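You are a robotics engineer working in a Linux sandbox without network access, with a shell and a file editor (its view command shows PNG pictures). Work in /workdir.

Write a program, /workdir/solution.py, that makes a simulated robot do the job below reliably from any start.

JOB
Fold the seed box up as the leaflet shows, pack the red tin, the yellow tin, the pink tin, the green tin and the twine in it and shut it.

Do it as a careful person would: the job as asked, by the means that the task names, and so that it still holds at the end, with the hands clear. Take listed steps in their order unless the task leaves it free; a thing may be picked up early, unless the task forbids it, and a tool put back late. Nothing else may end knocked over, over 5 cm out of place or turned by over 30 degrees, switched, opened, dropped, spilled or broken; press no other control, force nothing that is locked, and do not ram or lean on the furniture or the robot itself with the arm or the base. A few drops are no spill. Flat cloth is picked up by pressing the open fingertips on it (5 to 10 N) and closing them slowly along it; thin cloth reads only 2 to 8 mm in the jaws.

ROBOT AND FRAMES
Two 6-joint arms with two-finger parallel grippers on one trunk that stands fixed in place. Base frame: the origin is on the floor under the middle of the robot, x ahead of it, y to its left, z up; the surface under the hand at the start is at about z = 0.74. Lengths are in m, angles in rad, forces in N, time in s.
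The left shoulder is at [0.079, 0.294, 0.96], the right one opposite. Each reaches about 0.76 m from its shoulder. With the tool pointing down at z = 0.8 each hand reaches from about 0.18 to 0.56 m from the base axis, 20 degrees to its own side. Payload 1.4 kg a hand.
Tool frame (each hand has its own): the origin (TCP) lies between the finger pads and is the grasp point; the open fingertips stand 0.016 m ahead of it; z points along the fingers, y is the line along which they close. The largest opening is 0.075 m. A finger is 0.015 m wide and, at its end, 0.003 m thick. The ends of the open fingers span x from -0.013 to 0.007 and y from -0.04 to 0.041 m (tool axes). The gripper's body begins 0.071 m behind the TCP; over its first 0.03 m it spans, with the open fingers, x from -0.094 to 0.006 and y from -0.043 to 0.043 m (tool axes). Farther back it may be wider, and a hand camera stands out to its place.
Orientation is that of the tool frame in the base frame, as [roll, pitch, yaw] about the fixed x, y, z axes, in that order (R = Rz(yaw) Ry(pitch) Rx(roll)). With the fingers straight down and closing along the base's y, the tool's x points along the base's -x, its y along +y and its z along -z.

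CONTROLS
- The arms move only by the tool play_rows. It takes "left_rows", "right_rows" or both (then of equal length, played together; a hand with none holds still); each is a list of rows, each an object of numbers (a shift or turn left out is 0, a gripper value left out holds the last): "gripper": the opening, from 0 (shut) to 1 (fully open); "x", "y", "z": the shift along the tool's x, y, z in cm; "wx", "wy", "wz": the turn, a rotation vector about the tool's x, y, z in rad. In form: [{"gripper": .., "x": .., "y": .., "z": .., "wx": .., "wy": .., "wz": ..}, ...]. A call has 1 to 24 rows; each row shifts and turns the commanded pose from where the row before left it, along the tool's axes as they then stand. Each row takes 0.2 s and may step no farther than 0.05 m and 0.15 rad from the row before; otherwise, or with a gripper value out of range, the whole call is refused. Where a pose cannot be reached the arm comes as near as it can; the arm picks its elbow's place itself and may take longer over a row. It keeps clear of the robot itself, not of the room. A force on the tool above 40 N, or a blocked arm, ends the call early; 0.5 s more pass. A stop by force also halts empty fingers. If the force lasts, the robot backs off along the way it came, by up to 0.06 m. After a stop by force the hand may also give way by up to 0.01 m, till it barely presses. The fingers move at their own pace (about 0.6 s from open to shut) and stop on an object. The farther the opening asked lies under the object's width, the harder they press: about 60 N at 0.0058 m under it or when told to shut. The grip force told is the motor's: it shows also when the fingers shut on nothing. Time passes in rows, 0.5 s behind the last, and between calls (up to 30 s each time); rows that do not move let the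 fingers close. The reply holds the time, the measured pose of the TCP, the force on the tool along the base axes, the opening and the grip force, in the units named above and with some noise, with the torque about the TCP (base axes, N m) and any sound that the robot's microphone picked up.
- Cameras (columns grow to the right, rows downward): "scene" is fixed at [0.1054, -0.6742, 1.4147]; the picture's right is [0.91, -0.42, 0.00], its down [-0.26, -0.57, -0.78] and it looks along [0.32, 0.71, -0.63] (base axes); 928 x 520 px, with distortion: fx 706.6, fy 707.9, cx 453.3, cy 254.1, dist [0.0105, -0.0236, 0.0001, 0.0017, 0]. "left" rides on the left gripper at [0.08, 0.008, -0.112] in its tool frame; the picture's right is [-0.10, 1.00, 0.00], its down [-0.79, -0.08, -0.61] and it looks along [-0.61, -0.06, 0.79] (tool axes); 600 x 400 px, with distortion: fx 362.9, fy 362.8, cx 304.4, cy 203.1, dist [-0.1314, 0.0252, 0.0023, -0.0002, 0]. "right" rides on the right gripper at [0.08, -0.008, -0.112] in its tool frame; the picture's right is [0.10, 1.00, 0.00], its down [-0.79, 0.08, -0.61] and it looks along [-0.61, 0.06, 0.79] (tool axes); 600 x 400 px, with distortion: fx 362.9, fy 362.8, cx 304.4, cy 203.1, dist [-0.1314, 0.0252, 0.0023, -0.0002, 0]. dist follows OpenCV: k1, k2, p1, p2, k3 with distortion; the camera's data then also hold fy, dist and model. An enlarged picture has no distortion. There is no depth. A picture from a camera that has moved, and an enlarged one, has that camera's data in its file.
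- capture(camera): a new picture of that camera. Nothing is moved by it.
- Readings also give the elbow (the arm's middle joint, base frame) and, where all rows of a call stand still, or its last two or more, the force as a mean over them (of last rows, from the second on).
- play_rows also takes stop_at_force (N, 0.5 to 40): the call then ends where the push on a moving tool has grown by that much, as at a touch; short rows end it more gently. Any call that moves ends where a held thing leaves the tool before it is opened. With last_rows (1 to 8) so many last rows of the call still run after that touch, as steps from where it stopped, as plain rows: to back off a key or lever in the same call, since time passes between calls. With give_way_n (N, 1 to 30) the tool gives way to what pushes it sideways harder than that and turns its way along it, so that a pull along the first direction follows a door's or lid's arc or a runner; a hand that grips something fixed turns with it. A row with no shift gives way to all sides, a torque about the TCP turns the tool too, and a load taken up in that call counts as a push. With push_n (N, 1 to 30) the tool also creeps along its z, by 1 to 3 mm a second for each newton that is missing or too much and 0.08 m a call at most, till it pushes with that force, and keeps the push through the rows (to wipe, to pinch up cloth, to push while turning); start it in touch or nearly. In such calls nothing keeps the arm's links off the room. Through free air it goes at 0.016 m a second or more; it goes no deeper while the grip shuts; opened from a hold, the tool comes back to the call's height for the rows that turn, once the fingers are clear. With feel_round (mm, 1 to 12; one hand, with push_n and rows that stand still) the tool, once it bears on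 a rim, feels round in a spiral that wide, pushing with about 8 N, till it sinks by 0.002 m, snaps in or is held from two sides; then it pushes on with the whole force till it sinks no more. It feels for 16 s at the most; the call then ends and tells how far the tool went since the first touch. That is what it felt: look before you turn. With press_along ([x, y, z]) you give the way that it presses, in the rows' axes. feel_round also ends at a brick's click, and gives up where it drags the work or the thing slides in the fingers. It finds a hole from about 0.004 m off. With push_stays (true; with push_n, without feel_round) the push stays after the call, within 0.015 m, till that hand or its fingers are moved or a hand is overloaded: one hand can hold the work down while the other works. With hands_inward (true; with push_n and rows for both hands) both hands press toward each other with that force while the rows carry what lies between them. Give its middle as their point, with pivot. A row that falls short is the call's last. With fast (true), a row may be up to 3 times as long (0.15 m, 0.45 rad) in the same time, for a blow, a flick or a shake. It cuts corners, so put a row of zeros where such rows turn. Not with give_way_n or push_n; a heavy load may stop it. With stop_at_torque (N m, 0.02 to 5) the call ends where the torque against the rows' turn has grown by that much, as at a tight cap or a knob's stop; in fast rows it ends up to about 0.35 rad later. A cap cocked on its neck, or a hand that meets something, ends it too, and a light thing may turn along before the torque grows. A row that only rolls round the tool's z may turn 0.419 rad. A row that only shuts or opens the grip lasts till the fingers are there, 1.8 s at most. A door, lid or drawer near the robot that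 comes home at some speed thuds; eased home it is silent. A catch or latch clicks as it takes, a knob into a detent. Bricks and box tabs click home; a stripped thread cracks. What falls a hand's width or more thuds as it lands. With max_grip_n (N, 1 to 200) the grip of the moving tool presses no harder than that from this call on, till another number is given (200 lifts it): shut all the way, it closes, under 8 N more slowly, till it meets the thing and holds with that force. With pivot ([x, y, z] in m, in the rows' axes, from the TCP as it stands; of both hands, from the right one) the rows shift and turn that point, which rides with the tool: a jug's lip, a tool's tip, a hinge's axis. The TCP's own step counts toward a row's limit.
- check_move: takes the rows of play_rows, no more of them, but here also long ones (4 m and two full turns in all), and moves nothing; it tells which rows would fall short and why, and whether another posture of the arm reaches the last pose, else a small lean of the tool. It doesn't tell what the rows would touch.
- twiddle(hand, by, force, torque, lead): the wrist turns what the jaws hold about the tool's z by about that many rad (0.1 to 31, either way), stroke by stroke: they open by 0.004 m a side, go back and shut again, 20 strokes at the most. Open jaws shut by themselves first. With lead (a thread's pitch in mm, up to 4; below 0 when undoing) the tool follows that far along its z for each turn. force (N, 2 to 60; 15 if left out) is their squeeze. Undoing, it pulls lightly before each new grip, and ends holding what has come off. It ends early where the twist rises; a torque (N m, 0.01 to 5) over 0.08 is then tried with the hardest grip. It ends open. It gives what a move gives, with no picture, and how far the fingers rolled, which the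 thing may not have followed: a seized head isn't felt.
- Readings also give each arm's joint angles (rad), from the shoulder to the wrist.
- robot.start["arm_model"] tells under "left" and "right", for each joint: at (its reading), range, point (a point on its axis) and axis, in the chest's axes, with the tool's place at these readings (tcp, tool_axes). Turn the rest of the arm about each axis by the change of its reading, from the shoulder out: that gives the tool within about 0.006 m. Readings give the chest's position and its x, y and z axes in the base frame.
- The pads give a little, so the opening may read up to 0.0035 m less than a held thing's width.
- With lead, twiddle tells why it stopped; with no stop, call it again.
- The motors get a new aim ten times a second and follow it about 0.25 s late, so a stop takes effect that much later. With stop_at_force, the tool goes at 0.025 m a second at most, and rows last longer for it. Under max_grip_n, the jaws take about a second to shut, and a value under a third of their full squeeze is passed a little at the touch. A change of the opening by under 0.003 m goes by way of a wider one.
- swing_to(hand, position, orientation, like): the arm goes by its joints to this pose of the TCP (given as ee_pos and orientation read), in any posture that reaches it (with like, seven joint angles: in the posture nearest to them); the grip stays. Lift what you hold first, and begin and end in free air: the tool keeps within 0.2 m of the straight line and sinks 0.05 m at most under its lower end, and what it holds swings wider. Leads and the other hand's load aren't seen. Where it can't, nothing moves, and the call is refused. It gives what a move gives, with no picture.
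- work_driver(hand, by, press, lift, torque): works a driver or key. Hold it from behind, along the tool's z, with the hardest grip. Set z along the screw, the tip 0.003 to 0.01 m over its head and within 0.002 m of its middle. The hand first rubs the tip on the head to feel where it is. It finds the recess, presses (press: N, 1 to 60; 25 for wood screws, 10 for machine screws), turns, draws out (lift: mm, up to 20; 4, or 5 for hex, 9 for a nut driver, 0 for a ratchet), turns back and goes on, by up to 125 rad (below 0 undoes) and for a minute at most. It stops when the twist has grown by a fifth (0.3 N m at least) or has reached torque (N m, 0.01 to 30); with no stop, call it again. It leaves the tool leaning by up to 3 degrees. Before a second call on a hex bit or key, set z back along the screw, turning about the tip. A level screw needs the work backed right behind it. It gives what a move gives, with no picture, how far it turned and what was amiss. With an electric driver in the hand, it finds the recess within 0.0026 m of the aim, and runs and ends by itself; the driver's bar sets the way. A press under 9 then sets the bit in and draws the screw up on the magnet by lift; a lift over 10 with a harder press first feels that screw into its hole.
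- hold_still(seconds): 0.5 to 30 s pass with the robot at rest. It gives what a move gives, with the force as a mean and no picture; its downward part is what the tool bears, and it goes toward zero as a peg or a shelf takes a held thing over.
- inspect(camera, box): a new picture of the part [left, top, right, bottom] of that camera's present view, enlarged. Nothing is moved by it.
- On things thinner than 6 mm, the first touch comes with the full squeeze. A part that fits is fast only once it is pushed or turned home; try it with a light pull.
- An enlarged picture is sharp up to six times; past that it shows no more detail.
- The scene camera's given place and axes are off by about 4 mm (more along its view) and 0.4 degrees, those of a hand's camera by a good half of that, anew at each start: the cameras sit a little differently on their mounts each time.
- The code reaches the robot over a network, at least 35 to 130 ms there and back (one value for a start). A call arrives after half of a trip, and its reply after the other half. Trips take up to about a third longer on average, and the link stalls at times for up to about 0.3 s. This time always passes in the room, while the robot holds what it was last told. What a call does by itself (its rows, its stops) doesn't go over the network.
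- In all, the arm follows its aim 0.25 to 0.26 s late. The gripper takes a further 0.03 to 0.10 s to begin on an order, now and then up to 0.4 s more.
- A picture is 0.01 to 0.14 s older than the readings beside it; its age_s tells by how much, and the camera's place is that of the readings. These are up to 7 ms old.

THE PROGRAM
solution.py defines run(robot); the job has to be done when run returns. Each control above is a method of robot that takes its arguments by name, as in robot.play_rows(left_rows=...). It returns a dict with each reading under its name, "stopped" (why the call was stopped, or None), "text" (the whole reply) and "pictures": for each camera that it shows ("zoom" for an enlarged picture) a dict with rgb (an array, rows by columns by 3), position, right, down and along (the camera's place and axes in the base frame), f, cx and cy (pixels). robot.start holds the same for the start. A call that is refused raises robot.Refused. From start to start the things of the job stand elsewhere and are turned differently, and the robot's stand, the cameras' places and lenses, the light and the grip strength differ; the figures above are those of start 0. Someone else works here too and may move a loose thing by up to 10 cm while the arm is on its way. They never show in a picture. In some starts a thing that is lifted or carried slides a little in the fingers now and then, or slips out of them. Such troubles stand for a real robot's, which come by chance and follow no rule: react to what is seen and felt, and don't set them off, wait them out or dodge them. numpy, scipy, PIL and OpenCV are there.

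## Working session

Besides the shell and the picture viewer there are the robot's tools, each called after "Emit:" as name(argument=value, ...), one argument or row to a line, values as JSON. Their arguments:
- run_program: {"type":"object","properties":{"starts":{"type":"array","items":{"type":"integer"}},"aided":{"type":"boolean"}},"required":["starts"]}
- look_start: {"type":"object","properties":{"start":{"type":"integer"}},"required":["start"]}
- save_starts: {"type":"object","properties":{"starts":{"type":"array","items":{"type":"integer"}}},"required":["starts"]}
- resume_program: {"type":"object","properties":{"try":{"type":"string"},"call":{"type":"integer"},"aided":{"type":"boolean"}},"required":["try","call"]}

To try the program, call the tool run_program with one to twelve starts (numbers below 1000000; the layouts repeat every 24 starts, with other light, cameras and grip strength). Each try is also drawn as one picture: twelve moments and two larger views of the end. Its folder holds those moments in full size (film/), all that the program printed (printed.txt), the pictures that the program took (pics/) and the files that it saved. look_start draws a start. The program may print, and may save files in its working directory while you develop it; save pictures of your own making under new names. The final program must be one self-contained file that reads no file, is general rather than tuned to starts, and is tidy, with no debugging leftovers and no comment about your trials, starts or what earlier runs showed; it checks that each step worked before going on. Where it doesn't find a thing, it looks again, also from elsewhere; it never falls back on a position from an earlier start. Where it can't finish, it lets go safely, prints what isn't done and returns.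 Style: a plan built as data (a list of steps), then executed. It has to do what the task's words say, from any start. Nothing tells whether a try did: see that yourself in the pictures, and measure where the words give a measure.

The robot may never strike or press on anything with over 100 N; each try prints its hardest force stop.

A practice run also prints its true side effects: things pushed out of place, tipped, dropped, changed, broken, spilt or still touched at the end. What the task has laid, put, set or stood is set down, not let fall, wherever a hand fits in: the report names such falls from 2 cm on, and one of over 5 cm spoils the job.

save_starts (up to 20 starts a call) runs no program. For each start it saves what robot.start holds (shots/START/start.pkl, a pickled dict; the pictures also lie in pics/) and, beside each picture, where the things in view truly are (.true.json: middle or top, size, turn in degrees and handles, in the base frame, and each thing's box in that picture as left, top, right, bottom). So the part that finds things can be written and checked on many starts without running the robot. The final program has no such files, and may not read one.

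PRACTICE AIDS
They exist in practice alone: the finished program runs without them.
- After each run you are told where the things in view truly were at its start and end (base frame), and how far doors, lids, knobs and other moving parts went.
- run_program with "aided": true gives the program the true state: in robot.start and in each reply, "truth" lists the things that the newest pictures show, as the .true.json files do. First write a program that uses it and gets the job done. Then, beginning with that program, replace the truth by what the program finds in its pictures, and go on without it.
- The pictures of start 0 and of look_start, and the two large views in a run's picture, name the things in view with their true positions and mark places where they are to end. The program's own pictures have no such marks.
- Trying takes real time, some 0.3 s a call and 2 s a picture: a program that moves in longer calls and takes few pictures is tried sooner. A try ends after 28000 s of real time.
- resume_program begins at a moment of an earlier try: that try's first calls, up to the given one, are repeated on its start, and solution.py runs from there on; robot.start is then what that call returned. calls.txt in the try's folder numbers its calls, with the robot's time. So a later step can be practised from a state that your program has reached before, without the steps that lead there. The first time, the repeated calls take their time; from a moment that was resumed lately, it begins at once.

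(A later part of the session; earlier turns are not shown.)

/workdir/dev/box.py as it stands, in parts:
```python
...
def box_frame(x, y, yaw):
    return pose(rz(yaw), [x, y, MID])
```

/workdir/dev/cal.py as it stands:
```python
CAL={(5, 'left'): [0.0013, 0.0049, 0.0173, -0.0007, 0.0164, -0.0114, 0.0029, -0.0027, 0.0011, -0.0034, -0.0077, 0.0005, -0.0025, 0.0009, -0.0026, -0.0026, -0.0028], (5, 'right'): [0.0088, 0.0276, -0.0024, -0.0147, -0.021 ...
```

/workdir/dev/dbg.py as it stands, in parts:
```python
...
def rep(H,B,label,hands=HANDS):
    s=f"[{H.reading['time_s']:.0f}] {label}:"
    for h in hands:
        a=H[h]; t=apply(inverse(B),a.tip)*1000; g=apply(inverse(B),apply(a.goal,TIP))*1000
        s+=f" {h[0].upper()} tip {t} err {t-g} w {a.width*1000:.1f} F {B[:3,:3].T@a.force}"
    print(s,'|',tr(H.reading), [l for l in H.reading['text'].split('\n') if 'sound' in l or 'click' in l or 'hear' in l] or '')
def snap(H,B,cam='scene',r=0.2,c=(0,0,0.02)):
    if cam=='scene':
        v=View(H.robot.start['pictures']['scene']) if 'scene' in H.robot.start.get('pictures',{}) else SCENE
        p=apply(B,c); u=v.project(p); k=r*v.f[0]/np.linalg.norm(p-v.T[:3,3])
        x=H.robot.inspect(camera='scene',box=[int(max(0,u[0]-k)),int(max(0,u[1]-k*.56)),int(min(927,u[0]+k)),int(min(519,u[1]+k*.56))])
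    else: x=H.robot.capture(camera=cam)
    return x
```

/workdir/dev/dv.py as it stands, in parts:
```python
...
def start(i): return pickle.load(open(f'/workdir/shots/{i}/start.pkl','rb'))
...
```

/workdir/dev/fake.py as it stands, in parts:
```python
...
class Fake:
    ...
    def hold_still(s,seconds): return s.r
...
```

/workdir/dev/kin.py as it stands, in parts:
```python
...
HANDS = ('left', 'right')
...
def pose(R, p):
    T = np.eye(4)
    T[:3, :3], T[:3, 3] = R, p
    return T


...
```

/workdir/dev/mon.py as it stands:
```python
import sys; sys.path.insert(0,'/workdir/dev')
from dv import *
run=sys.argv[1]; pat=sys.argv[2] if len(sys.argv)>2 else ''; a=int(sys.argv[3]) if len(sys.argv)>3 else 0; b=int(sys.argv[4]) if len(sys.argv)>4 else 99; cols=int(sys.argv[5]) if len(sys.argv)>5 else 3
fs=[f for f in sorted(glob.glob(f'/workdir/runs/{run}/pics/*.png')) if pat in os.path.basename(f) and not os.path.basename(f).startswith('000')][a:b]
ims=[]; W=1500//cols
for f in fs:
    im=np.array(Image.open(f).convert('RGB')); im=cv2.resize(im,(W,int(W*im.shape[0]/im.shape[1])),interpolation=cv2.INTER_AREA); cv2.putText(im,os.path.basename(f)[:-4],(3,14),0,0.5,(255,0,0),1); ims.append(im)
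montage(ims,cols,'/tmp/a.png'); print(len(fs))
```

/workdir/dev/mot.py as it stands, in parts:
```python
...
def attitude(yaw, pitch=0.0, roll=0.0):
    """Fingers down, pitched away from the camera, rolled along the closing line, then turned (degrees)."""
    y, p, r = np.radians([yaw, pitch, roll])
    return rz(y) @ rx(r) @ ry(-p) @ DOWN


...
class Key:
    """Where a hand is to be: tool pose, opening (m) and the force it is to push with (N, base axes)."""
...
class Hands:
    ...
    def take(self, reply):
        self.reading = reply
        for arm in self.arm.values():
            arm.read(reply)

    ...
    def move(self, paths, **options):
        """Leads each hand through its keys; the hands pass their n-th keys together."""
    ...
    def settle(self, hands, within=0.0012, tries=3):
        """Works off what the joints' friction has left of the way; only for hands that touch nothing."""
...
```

```bash
cd /workdir/dev; cat > e3.py <<'E'
def run(robot):
    H=Hands(robot); n=10 if robot.start['left_ee_pos'][1]>0.18 else 5
    for h in HANDS: H[h].error=np.array(CAL[n,h])
    B=box_frame(.392,.126,np.radians(-19.3)) if n==10 else box_frame(.3577,.0668,np.radians(-7.6))
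    def K(u,v,w,yaw,pitch=0,roll=0,f=(0,0,0),pt=(0,0,16),**k):
        R=attitude(yaw,pitch,roll); return Key(B@pose(R,(np.array([u,v,w])-R@np.array(pt))/1000),push=B[:3,:3]@np.array(f,float),**k)
    L=['left']; lean=-25 if n==10 else -4; pt=(0,30,16)
    if n==5:
        def P(d,w,lean=lean,f=(0,0),**k): return K(96.5+d,55,w,-90,0,lean,pt=pt,f=(f[0],0,f[1]),**k)
        hold=(20,-62); r0=51.5
    else:
        def P(d,w,lean=lean,f=(0,0),**k): return K(0,134.2+d,w,0,0,lean,pt=pt,f=(0,f[0],f[1]),**k)
        hold=(0,40); r0=50
    H.move({'right':[K(*hold,60,0,0,35,grip=0,by_joints=True),K(*hold,8,0,0,35),K(*hold,1.5,0,0,35,speed=0.03),K(*hold,1.5,0,0,35,f=(0,0,-10),rest=1)],'left':[P(r0+8,100,grip=0.06,by_joints=True),P(r0+8,20),P(r0+8,8,speed=.04)]}); H.settle(L); rep(H,B,'over')
    H.move({'left':[P(r0+8,-1.5,speed=0.02,f=(0,-1.5),rest=1)]}); rep(H,B,'table',L)
    H.move({'left':[P(r0,-1.5,speed=0.02,f=(-1,-1)),P(r0,-1.5,f=(-4,0),rest=1)]}); rep(H,B,'edge',L); snap(H,B,'left')
    for a,f in [(4,4),(8,4),(13,3),(20,2),(30,1),(45,0)]:
        c,s=np.cos(np.radians(a)),np.sin(np.radians(a)); r=r0
        H.move({'left':[P(r*c+1.5*s,r*s-1.5*c-a/5,speed=0.03,f=(-f,0))]}); rep(H,B,f'a{a}',L)
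        if a in(20,): snap(H,B,'left')
    def arc(a,r=40):
        c,s=np.cos(np.radians(a)),np.sin(np.radians(a)); return P(r*c+1.5*s,r*s-1.5*c,lean=-3 if n==5 else -15,speed=.05)
    H.move({'left':[arc(60),arc(75),arc(90)]}); rep(H,B,'90',L); snap(H,B,'left')
    for top in (120,150,None):
        H.move({'left':[P(55,35,speed=.05)]}); rep(H,B,'released',L); 
        H.take(robot.hold_still(seconds=4)); rep(H,B,'4s',L); snap(H,B)
        if top:
            H.move({'left':[P(55,15,speed=.05)]+[arc(a) for a in range(45,top+1,15)]}); rep(H,B,f'to {top}',L); snap(H,B)
            if top==150: H.take(robot.hold_still(seconds=6)); rep(H,B,'held',L)
            H.move({'left':[arc(a) for a in range(top,89,-15)]}); rep(H,B,'back to 90',L)
E
./mk kin cam box mot dbg cal e3; python3 fake.py 10 5
```

```text
time 33.2 calls 17
time 29.60000000000001 calls 18
```

Emit:
run_program(
  starts=[5,10],
  aided=true,
)

```text
start 5: the program ran to its end; ended at 52 s after 33 calls; force stops 0; side effects: swap box is still touched; picture: runs/006_start5/film.png
truly, at the start (base frame, m): seed box middle [0.358, 0.067, 0.741], turned 172.0 degrees; red tin middle [0.574, -0.141, 0.755], turned 143.0 degrees; seed box inside top [0.357, 0.065, 0.743], turned 172.0 degrees; yellow tin middle [0.582, -0.076, 0.755], turned 160.0 degrees; pink tin middle [0.59, -0.01, 0.755], turned 177.0 degrees; green tin middle [0.598, 0.055, 0.755], turned -166.0 degrees; twine middle [0.606, 0.121, 0.756], turned 83.0 degrees; seed box front wall middle [0.371, 0.168, 0.741], turned to -0.0 degrees (shut 90.0, open 0.0); seed box wall top middle [0.375, 0.197, 0.741], turned to -0.0 degrees (shut 90.0, open 0.0); seed box inner wall middle [0.379, 0.225, 0.741], turned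 to -0.0 degrees (shut 90.0, open 0.0); seed box right front ear middle [0.25, 0.185, 0.741], turned to -0.0 degrees (shut 90.0, open 0.0); red sock middle [0.314, -0.519, 0.767]; seed box left front ear middle [0.492, 0.153, 0.741], turned to -0.0 degrees (shut 90.0, open 0.0); seed box right side middle [0.237, 0.083, 0.741], turned to 0.0 degrees (shut 90.0, open 0.0); dark wooden tray middle [0.378, -0.515, 0.76], turned -90.0 degrees; seed box left side middle [0.479, 0.051, 0.741], turned to 0.0 degrees (shut 90.0, open 0.0)
truly, at the end (base frame, m): seed box middle [0.357, 0.068, 0.741], turned 173.0 degrees; red tin middle [0.574, -0.141, 0.755], turned 143.0 degrees; seed box inside top [0.356, 0.066, 0.743], turned 173.0 degrees; yellow tin middle [0.582, -0.076, 0.755], turned 160.0 degrees; pink tin middle [0.59, -0.01, 0.755], turned 177.0 degrees; green tin middle [0.598, 0.055, 0.755], turned -166.0 degrees; twine middle [0.606, 0.121, 0.756], turned 83.0 degrees; seed box back wall middle [0.344, -0.034, 0.741], turned to 0.1 degrees (shut 90.0, open 0.0); seed box left front ear middle [0.491, 0.154, 0.742], turned to -0.0 degrees (shut 90.0, open 0.0); seed box left side middle [0.478, 0.052, 0.742], turned to 1.2 degrees (shut 90.0, open 0.0); seed box left back ear middle [0.465, -0.049, 0.742], turned to 0.0 degrees (shut 90.0, open 0.0); seed box lid middle [0.332, -0.13, 0.742], turned to -0.1 degrees (shut 90.0, open 0.0); seed box front wall middle [0.369, 0.169, 0.742], turned to -0.0 degrees (shut 90.0, open 0.0); seed box right back ear middle [0.223, -0.018, 0.742], turned to 0.0 degrees (shut 90.0, open 0.0); seed box wall top middle [0.373, 0.198, 0.742], turned to -0.0 degrees (shut 90.0, open 0.0); seed box left lid wing middle [0.442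, -0.147, 0.741], turned to 0.0 degrees (shut 90.0, open 0.0)
truly, parts that move: seed box front wall turns from 90 (shut) to 0 (open) degrees: -0 at the start, -0 to -0 on the way, -0 at the end; seed box wall top turns from 90 (shut) to 0 (open) degrees: -0 at the start, -0 to -0 on the way, -0 at the end; seed box inner wall turns from 90 (shut) to 0 (open) degrees: -0 at the start, -0 to -0 on the way, -0 at the end; seed box right front ear turns from 90 (shut) to 0 (open) degrees: -0 at the start, -0 to -0 on the way, -0 at the end; seed box left front ear turns from 90 (shut) to 0 (open) degrees: -0 at the start, -0 to -0 on the way, -0 at the end; seed box right side turns from 90 (shut) to 0 (open) degrees: 0 at the start, 0 to 0 on the way, 0 at the end; seed box left side turns from 90 (shut) to 0 (open) degrees: 0 at the start, 0 to 2.8 on the way, 1.2 at the end; seed box back wall turns from 90 (shut) to 0 (open) degrees: 0 at the start, 0 to 0.1 on the way, 0.1 at the end

start 10: the program ran to its end; ended at 53 s after 29 calls; force stops 0; side effects: swap box is still touched; picture: runs/006_start10/film.png
truly, at the start (base frame, m): seed box middle [0.392, 0.126, 0.741], turned 161.0 degrees; red tin middle [0.635, 0.097, 0.755], turned -31.0 degrees; seed box inside top [0.391, 0.125, 0.743], turned 161.0 degrees; yellow tin middle [0.634, 0.031, 0.755], turned -14.0 degrees; pink tin middle [0.633, -0.035, 0.755], turned 3.0 degrees; green tin middle [0.633, -0.101, 0.755], turned 20.0 degrees; twine middle [0.632, -0.167, 0.756], turned -91.0 degrees; seed box lid flap middle [0.296, -0.149, 0.741], turned to 0.0 degrees (shut 90.0, open 0.0); seed box right side middle [0.277, 0.167, 0.741], turned to 0.0 degrees (shut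 90.0, open 0.0); seed box lid middle [0.326, -0.062, 0.741], turned to 0.0 degrees (shut 90.0, open 0.0); seed box right front ear middle [0.311, 0.263, 0.741], turned to -0.0 degrees (shut 90.0, open 0.0); seed box front wall middle [0.426, 0.223, 0.741], turned to -0.0 degrees (shut 90.0, open 0.0); seed box wall top middle [0.435, 0.25, 0.741], turned to -0.0 degrees (shut 90.0, open 0.0); seed box inner wall middle [0.445, 0.277, 0.741], turned to -0.0 degrees (shut 90.0, open 0.0); hand towel middle [0.39, -0.267, 0.76]; seed box left lid wing middle [0.43, -0.102, 0.741], turned to 0.0 degrees (shut 90.0, open 0.0)
truly, at the end (base frame, m): seed box middle [0.392, 0.127, 0.741], turned 161.0 degrees; red tin middle [0.635, 0.097, 0.755], turned -31.0 degrees; seed box inside top [0.392, 0.125, 0.743], turned 161.0 degrees; yellow tin middle [0.634, 0.031, 0.755], turned -14.0 degrees; twine middle [0.632, -0.167, 0.756], turned -91.0 degrees; seed box inner wall middle [0.445, 0.277, 0.742], turned to -0.0 degrees (shut 90.0, open 0.0); seed box wall top middle [0.436, 0.251, 0.742], turned to -0.0 degrees (shut 90.0, open 0.0); seed box front wall middle [0.426, 0.223, 0.741], turned to 0.0 degrees (shut 90.0, open 0.0); seed box left side middle [0.508, 0.086, 0.741], turned to 0.0 degrees (shut 90.0, open 0.0); seed box right side middle [0.277, 0.167, 0.741], turned to 0.0 degrees (shut 90.0, open 0.0); seed box back wall middle [0.358, 0.03, 0.741], turned to 0.0 degrees (shut 90.0, open 0.0); seed box left front ear middle [0.541, 0.183, 0.742], turned to 0.0 degrees (shut 90.0, open 0.0); seed box right front ear middle [0.311, 0.264, 0.742], turned to 0.0 degrees (shut 90.0, open 0.0); seed box left back ear middle [0.474, -0.01, 0.741], turned to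 0.0 degrees (shut 90.0, open 0.0); seed box right back ear middle [0.243, 0.071, 0.741], turned to 0.0 degrees (shut 90.0, open 0.0); green t-shirt middle [0.61, 0.44, 0.779]
truly, parts that move: seed box lid flap turns from 90 (shut) to 0 (open) degrees: 0 at the start, 0 to 0 on the way, 0 at the end; seed box right side turns from 90 (shut) to 0 (open) degrees: 0 at the start, 0 to 0 on the way, 0 at the end; seed box lid turns from 90 (shut) to 0 (open) degrees: 0 at the start, 0 to 0 on the way, 0 at the end; seed box right front ear turns from 90 (shut) to 0 (open) degrees: -0 at the start, -0 to -0 on the way, 0 at the end; seed box front wall turns from 90 (shut) to 0 (open) degrees: -0 at the start, -0 to -0 on the way, 0 at the end; seed box wall top turns from 90 (shut) to 0 (open) degrees: -0 at the start, -0 to -0 on the way, -0 at the end; seed box inner wall turns from 90 (shut) to 0 (open) degrees: -0 at the start, -0 to -0 on the way, -0 at the end; seed box left lid wing turns from 90 (shut) to 0 (open) degrees: 0 at the start, 0 to 0 on the way, 0 at the end
```

```bash
cd /workdir; cat runs/006_start5/log.txt runs/006_start10/log.txt | cut -c1-230; python3 dev/mon.py 006_start10 '' 0 9; cp /tmp/a.png /tmp/b.png;  python3 dev/mon.py 006_start5 '' 0 9
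```

```text
[9] over: L tip [127.5  54.4  10.8] err [ 1.4 -0.6  0.7] w 60.2 F [ 1.4 -1.2 -0.1] R tip [ 21.  -65.1   1.6] err [ 1.  -3.1  0.1] w 0.0 F [ 0.4 -1.1 10.7] | box [0.358, 0.067, 0.741] -8.0 tilt 0 
[10] table: L tip [126.2  54.3   0.1] err [ 0.1 -0.7 -0.5] w 60.1 F [0.1 0.9 1.9] | box [0.358, 0.067, 0.741] -8.0 tilt 0 
[12] edge: L tip [114.3  53.7   0.3] err [-3.8 -1.3 -0.3] w 60.2 F [ 3.9 -0.1  2.2] | box [0.358, 0.067, 0.741] -8.0 tilt 0 
[12] a4: L tip [113.9  54.1   0.8] err [-4.2 -0.9 -2.6] w 60.3 F [ 8.2 -1.6 -1.2] | box [0.357, 0.067, 0.741] -7.0 tilt 0 FS=1 
[13] a8: L tip [113.2  54.3   0.8] err [-4.6 -0.7 -5.3] w 60.3 F [ 2.9  1.3 -1.8] | box [0.357, 0.067, 0.741] -7.0 tilt 0 FS=1 
[14] a13: L tip [113.9  54.4   1.4] err [-3.2 -0.6 -8.2] w 60.3 F [ 3.4 -0.5 -1.9] | box [0.357, 0.067, 0.741] -7.0 tilt 0 FS=1 
[15] a20: L tip [115.   54.4   5. ] err [-0.5 -0.6 -9.3] w 60.2 F [ 8.5 -2.2 -2. ] | box [0.357, 0.067, 0.741] -7.0 tilt 0 FS=3 
[16] a30: L tip [103.8  55.9  13.4] err [-8.1  0.9 -7.2] w 59.9 F [ 5.9 -2.6 -0.9] | box [0.357, 0.067, 0.741] -7.0 tilt 0 FS=1 
[17] a45: L tip [103.6  54.   22.7] err [-0.4 -1.  -5.7] w 59.9 F [ 6.3 -3.  -0.7] | box [0.357, 0.067, 0.741] -7.0 tilt 0 FS=1 
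[18] 90: L tip [66.5 53.6 37.2] err [-1.5 -1.4 -4.4] w 59.9 F [ 3.9 -1.7 -0.2] | box [0.357, 0.067, 0.741] -7.0 tilt 0 FS=1 
[20] released: L tip [121.2  52.2  34. ] err [-0.4 -2.7 -3.1] w 59.9 F [-6.3  2.7  0.1] | box [0.357, 0.067, 0.741] -7.0 tilt 0 FS=1 
[24] 4s: L tip [121.7  52.3  34.2] err [ 0.1 -2.7 -2.9] w 59.9 F [-4.   1.1  0.1] | box [0.357, 0.068, 0.741] -7.0 tilt 0 FS=1 
[27] to 120: L tip [46.7 52.  32.9] err [-1.1 -3.  -4.1] w 59.9 F [ 2.5 -1.6 -0.2] | box [0.357, 0.068, 0.741] -7.0 tilt 0 FS=1 
[28] back to 90: L tip [66.2 52.7 38.3] err [-1.9 -2.3 -3.3] w 59.9 F [-5.5  2.3  0.5] | box [0.357, 0.068, 0.741] -7.0 tilt 0 FS=1 
[30] released: L tip [122.1  52.3  34. ] err [ 0.5 -2.7 -3.1] w 59.9 F [-4.2  1.9 -0.2] | box [0.357, 0.068, 0.741] -7.0 tilt 0 FS=1 
[35] 4s: L tip [122.5  52.5  34.1] err [ 0.9 -2.5 -3. ] w 59.9 F [-3.7  1.1  0.2] | box [0.357, 0.068, 0.741] -7.0 tilt 0 FS=1 
[38] to 150: L tip [29.7 52.7 18.2] err [-3.  -2.3 -4.7] w 59.9 F [ 3.3 -0.6 -0.8] | box [0.357, 0.068, 0.741] -7.0 tilt 0 FS=1 
[44] held: L tip [28.6 53.1 18. ] err [-4.1 -1.9 -4.9] w 59.9 F [ 2.5 -0.8 -0.8] | box [0.357, 0.068, 0.741] -7.0 tilt 0 FS=1 
[46] back to 90: L tip [66.8 52.8 37.4] err [-1.2 -2.2 -4.2] w 59.9 F [-4.6  1.6  0.7] | box [0.357, 0.068, 0.741] -7.0 tilt 0 FS=1 
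[48] released: L tip [121.2  52.6  33.5] err [-0.4 -2.4 -3.6] w 59.9 F [-4.7  1.3 -0.4] | box [0.357, 0.068, 0.741] -7.0 tilt 0 FS=1 
[52] 4s: L tip [121.7  52.7  33.6] err [ 0.1 -2.3 -3.5] w 59.9 F [-3.9  1.2  0.1] | box [0.357, 0.068, 0.741] -7.0 tilt 0 FS=1 
[5] over: L tip [ -0.5 165.1  21.2] err [-0.5  0.1  0.6] w 59.8 F [ 1.9  0.4 -0.8] R tip [-0.1 35.3  0.3] err [-0.1 -4.7 -1.2] w 0.0 F [ 0.1 -0.1  8.8] | box [0.392, 0.127, 0.741] -19.0 tilt 0 
[6] table: L tip [  0.5 165.8  19.3] err [0.5 0.8 8.1] w 60.0 F [ 0.  -0.1  3.5] | box [0.392, 0.127, 0.741] -19.0 tilt 0 
[8] edge: L tip [ -3.3 139.   18.5] err [ -3.3 -18.    7.3] w 60.0 F [-1.6  0.4  0.8] | box [0.392, 0.127, 0.741] -19.0 tilt 0 
[8] a4: L tip [ -4.5 138.1  19.1] err [ -4.5 -18.9   5.2] w 60.0 F [ 1.6  1.9 -1.1] | box [0.392, 0.127, 0.741] -19.0 tilt 0 
[9] a8: L tip [ -5.8 137.3  19.3] err [ -5.8 -19.4   2.7] w 60.0 F [ 1.9  1.4 -1.3] | box [0.392, 0.127, 0.741] -19.0 tilt 0 
[10] a13: L tip [ -5.  138.7  21.4] err [ -5.  -17.4   1.6] w 60.0 F [-1.3 -0.3 -0.3] | box [0.392, 0.127, 0.741] -19.0 tilt 0 
[11] a20: L tip [ -3.7 140.4  24.9] err [ -3.7 -14.1   0.5] w 60.0 F [ 1.8  1.4 -1.2] | box [0.392, 0.127, 0.741] -19.0 tilt 0 
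[12] a30: L tip [ -1.8 142.2  30.6] err [-1.8 -8.8  0.2] w 60.0 F [ 2.   1.9 -1.2] | box [0.392, 0.127, 0.741] -19.0 tilt 0 
[12] a45: L tip [ -1.8 140.   36.9] err [-1.8 -3.4 -1.1] w 60.0 F [ 1.6  0.9 -0.4] | box [0.392, 0.127, 0.741] -19.0 tilt 0 
[14] 90: L tip [ -1.4 105.2  46.1] err [-1.4 -1.6 -1.7] w 60.0 F [ 2.5  0.9 -1.4] | box [0.392, 0.127, 0.741] -19.0 tilt 0 
[16] released: L tip [  1.  162.9  47.5] err [ 1.   0.9 -0.2] w 60.0 F [-0.8 -1.1  0.1] | box [0.392, 0.127, 0.741] -19.0 tilt 0 
[21] 4s: L tip [  1.3 162.7  47.5] err [ 1.3  0.7 -0.2] w 60.0 F [-1.7 -1.2  0.4] | box [0.392, 0.127, 0.741] -19.0 tilt 0 
[25] to 120: L tip [-1.1 85.7 42. ] err [-1.1 -0.8 -1.2] w 60.0 F [0.7 1.1 0.3] | box [0.392, 0.127, 0.741] -19.0 tilt 0 
[26] back to 90: L tip [ -0.2 107.8  46.6] err [-0.3  1.  -1.1] w 60.0 F [-3.2 -1.5  0.6] | box [0.392, 0.127, 0.741] -19.0 tilt 0 
[28] released: L tip [  0.5 163.6  46.8] err [ 0.5  1.6 -0.9] w 60.0 F [ 0.5 -1.1  0. ] | box [0.392, 0.127, 0.741] -19.0 tilt 0 
[33] 4s: L tip [  0.7 163.6  46.8] err [ 0.7  1.6 -0.9] w 60.0 F [-2.  -1.5  0.2] | box [0.392, 0.127, 0.741] -19.0 tilt 0 
[38] to 150: L tip [-2.5 72.3 27.8] err [-2.6  0.9 -1.3] w 60.0 F [-2.6 -1.3  1.7] | box [0.392, 0.127, 0.741] -19.0 tilt 0 
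[44] held: L tip [-2.8 71.8 27.3] err [-2.8  0.4 -1.8] w 60.0 F [-0.7  0.   0.8] | box [0.392, 0.127, 0.741] -19.0 tilt 0 
[47] back to 90: L tip [  1.7 107.4  47.2] err [ 1.7  0.7 -0.6] w 60.0 F [-5.4 -0.3  1.1] | box [0.392, 0.127, 0.741] -19.0 tilt 0 
[49] released: L tip [  0.8 163.2  46.4] err [ 0.8  1.2 -1.3] w 60.0 F [-4.3 -1.9  0.7] | box [0.392, 0.127, 0.741] -19.0 tilt 0 
[53] 4s: L tip [  1.  163.5  46.5] err [ 1.   1.5 -1.2] w 60.0 F [-2.5 -1.6  0.4] | box [0.392, 0.127, 0.741] -19.0 tilt 0 
8
8
```

```bash
cd /workdir; ls; ls dev; wc -l dev/*.py; cat dev/kin.py dev/cam.py dev/box.py
```

```text
__pycache__
dev
pics
runs
shots
solution.py
start0
box.py
cal.py
cam.py
dbg.py
dv.py
e1.py
e2.py
e3.py
fake.py
kin.py
log.pkl
mk
mon.py
mot.py
mot0.py
   54 dev/box.py
    1 dev/cal.py
   37 dev/cam.py
   27 dev/dbg.py
   35 dev/dv.py
   22 dev/e1.py
   43 dev/e2.py
   30 dev/e3.py
   24 dev/fake.py
  113 dev/kin.py
    8 dev/mon.py
  175 dev/mot.py
   31 dev/mot0.py
  600 total
import numpy as np
from scipy.spatial.transform import Rotation as Rot

HANDS = ('left', 'right')
TABLE = 0.74
UP = np.array([0.0, 0.0, 1.0])
TIP = np.array([0.0, 0.0, 0.016])


def unit(v):
    v = np.asarray(v, float)
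    return v / np.linalg.norm(v)


def rot(axis, angle):
    x, y, z = axis
    k = np.array([[0, -z, y], [z, 0, -x], [-y, x, 0.0]])
    return np.eye(3) + np.sin(angle) * k + (1 - np.cos(angle)) * k @ k


def rx(a):
    c, s = np.cos(a), np.sin(a)
    return np.array([[1, 0, 0], [0, c, -s], [0, s, c]])


def ry(a):
    c, s = np.cos(a), np.sin(a)
    return np.array([[c, 0, s], [0, 1, 0], [-s, 0, c]])


def rz(a):
    c, s = np.cos(a), np.sin(a)
    return np.array([[c, -s, 0], [s, c, 0], [0, 0, 1]])


def rotvec(R):
    return Rot.from_matrix(R).as_rotvec()


def from_rotvec(w):
    a = np.linalg.norm(w)
    return np.eye(3) if a < 1e-12 else rot(np.asarray(w) / a, a)


def pose(R, p):
    T = np.eye(4)
    T[:3, :3], T[:3, 3] = R, p
    return T


def inverse(T):
    return pose(T[:3, :3].T, -T[:3, :3].T @ T[:3, 3])


def apply(T, p):
    return np.asarray(p) @ T[:3, :3].T + T[:3, 3]


SHOULDER = {'left': np.array([0.06, 0.3, 0.96]), 'right': np.array([0.06, -0.3, 0.96])}
UPPER, FORE, WRIST = 0.264, np.array([0.245, 0.0, 0.06]), 0.074
HAND = np.array([0.1663, 0.0, -0.044])
Q_LOW = np.array([-2.58, -1.536, -1.536, -1.536, -1.536, -2.059])
Q_HIGH = np.array([2.58, 2.059, 1.483, 1.536, 1.536, 2.059])


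def read_joints(hand, reading):
    q = np.array(reading[hand + '_joint angles'], float)[[0, 1, 3, 4, 5, 6]] - [0, 0, np.pi / 2, 0, np.pi / 2, 0]
    return q * ([-1, 1, 1, 1, 1, -1] if hand == 'left' else [1, 1, 1, 1, -1, 1])


def chain(hand, q):
    R0 = rz(q[0])
    p1 = SHOULDER[hand] + R0[:, 0] * 0.02
    R1 = R0 @ ry(q[1])
    p2 = p1 + R1[:, 2] * UPPER
    R2 = R1 @ ry(q[2])
    p3 = p2 + R2 @ FORE
    R3 = R2 @ ry(q[3])
    p4 = p3 + R3[:, 0] * WRIST
    R4 = R3 @ rz(q[4])
    R5 = R4 @ rx(q[5])
    points = np.array([SHOULDER[hand], p1, p2, p3, p4, p4])
    axes = np.array([UP, R0[:, 1], R0[:, 1], R0[:, 1], R3[:, 2], R4[:, 0]])
    return points, axes, pose(R5 @ ry(np.pi / 2), p4 + R5 @ HAND)


def forward(hand, q):
    return chain(hand, q)[2]


def jacobian(hand, q, tool_point=np.zeros(3)):
    points, axes, T = chain(hand, q)
    return np.vstack([np.cross(axes, apply(T, tool_point) - points).T, axes.T])


def solve_joints(hand, T):
    R5 = T[:3, :3] @ ry(-np.pi / 2)
    w = T[:3, 3] - R5 @ HAND - SHOULDER[hand]
    q0 = np.arctan2(w[1], w[0])
    M = rz(-q0) @ R5
    pitch = np.arctan2(-M[2, 0], M[0, 0])
    q4 = np.arcsin(np.clip(M[1, 0], -1, 1))
    N = rz(-q4) @ ry(-pitch) @ M
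    r = np.hypot(w[0], w[1]) - 0.02 - WRIST * np.cos(pitch)
    z = w[2] + WRIST * np.sin(pitch)
    fore = np.hypot(FORE[0], FORE[2])
    c = (r * r + z * z - UPPER ** 2 - fore ** 2) / (2 * UPPER * fore)
    bend = np.arccos(np.clip(c, -1, 1))
    q1 = np.arctan2(r, z) - np.arctan2(fore * np.sin(bend), UPPER + fore * np.cos(bend))
    q2 = bend - np.arctan2(FORE[0], FORE[2])
    q = np.array([q0, q1, q2, pitch - q1 - q2, q4, np.arctan2(N[2, 1], N[1, 1])])
    room = min(np.min(q - Q_LOW), np.min(Q_HIGH - q), bend - 0.15 if c < 1 else -0.15 - 3 * (c - 1))
    return q, room
import cv2


class View:
    """A picture with the place and lens of the camera that took it."""

    def __init__(self, picture, T=None):
        self.rgb = picture['rgb']
        R = np.array([picture['right'], picture['down'], picture['along']], float).T
        self.T = pose(Rot.from_matrix(R).as_matrix(), picture['position']) if T is None else T
        self.f = np.array([picture['f'], picture.get('fy', picture['f'])])
        self.c = np.array([picture['cx'], picture['cy']])
        self.dist = np.array(picture.get('dist', np.zeros(5)), float)
        self.size = np.array(self.rgb.shape[1::-1])

    def lens(self, q):
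        z = np.maximum(q[..., 2], 1e-3)
        x, y = q[..., 0] / z, q[..., 1] / z
        k1, k2, p1, p2, k3 = self.dist
        r2 = np.minimum(x * x + y * y, 2.0)
        k = 1 + r2 * (k1 + r2 * (k2 + r2 * k3))
        xd = x * k + 2 * p1 * x * y + p2 * (r2 + 2 * x * x)
        yd = y * k + 2 * p2 * x * y + p1 * (r2 + 2 * y * y)
        return np.stack([xd, yd], -1) * self.f + self.c

    def project(self, points):
        return self.lens(apply(inverse(self.T), points))

    def rays(self, pixels):
        K = np.array([[self.f[0], 0, self.c[0]], [0, self.f[1], self.c[1]], [0, 0, 1]])
        stop = (cv2.TERM_CRITERIA_COUNT, 20, 0)
        xy = cv2.undistortPointsIter(np.asarray(pixels, float).reshape(-1, 1, 2), K, self.dist, None, None, stop)[:, 0]
        return np.c_[xy, np.ones(len(xy))] @ self.T[:3, :3].T

    def on_level(self, pixels, z):
        d = self.rays(pixels)
        return self.T[:3, 3] + d * ((z - self.T[2, 3]) / d[:, 2:])
# The blank in its own frame (mm): u across it (far side positive), v toward the front wall, w up.
CARD = 0.003
MID = TABLE + CARD / 2


def mirrored(points):
    return [(-u, v) for u, v in points]


def both_halves(points):
    return points + mirrored(points)[::-1]


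def make_panels():
    panels = {
        'floor': (None, (0, 0), (1, 0), both_halves([(96.5, -76.5), (96.5, 76.5)])),
        'front': ('floor', (0, 76.6), (1, 0), both_halves([(97, 76.6), (97, 127.8)])),
        'top': ('front', (0, 127.8), (1, 0), both_halves([(93.5, 127.8), (93.5, 134.2)])),
        'inner': ('top', (0, 134.2), (1, 0), both_halves([(93.5, 134.2), (91.5, 184)])),
        'back': ('floor', (0, -76.6), (-1, 0), both_halves([(97, -127.8), (97, -76.6)])),
        'lid': ('back', (0, -127.8), (-1, 0), both_halves([(92.5, -271), (92.5, -127.8)])),
        'flap': ('lid', (0, -271), (-1, 0), both_halves([(74, -314.5), (86, -271)])),
    }
    ear = [(100, 73.3), (146, 73.3), (146, 114), (137, 132), (100, 132)]
    wing = [(92.5, -265), (134.5, -249), (134.5, -182), (123, -159), (109, -141.5), (92.5, -133.5)]
    for s, name in ((1, 'far'), (-1, 'near')):
        def put(points, t=1):
            return [(s * u, t * v) for u, v in points][::s * t]
        side = name + ' side'
        panels[side] = ('floor', (96.5 * s, 0), (0, -s), put([(96.5, -73.3), (148, -73.3), (148, 73.3), (96.5, 73.3)]))
        panels[name + ' front ear'] = (side, (0, 73.3), (1, 0), put(ear))
        panels[name + ' back ear'] = (side, (0, -73.3), (-1, 0), put(ear, -1))
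        panels[name + ' wing'] = ('lid', (92.5 * s, 0), (0, -s), put(wing))
    return {k: (parent, np.array([*p, 0]) / 1000, np.array([*a, 0.0]), np.array(outline, float) / 1000)
            for k, (parent, p, a, outline) in panels.items()}


PANELS = make_panels()


def panel_frames(T, angles):
    """The place of each panel's flat coordinates, for a box at T with these fold angles (rad)."""
    frames = {}
    for name, (parent, point, axis, _) in PANELS.items():
        if parent is None:
            frames[name] = T
        else:
            R = rot(axis, angles.get(name, 0.0))
            frames[name] = frames[parent] @ pose(R, point - R @ point)
    return frames


def box_frame(x, y, yaw):
    return pose(rz(yaw), [x, y, MID])
```

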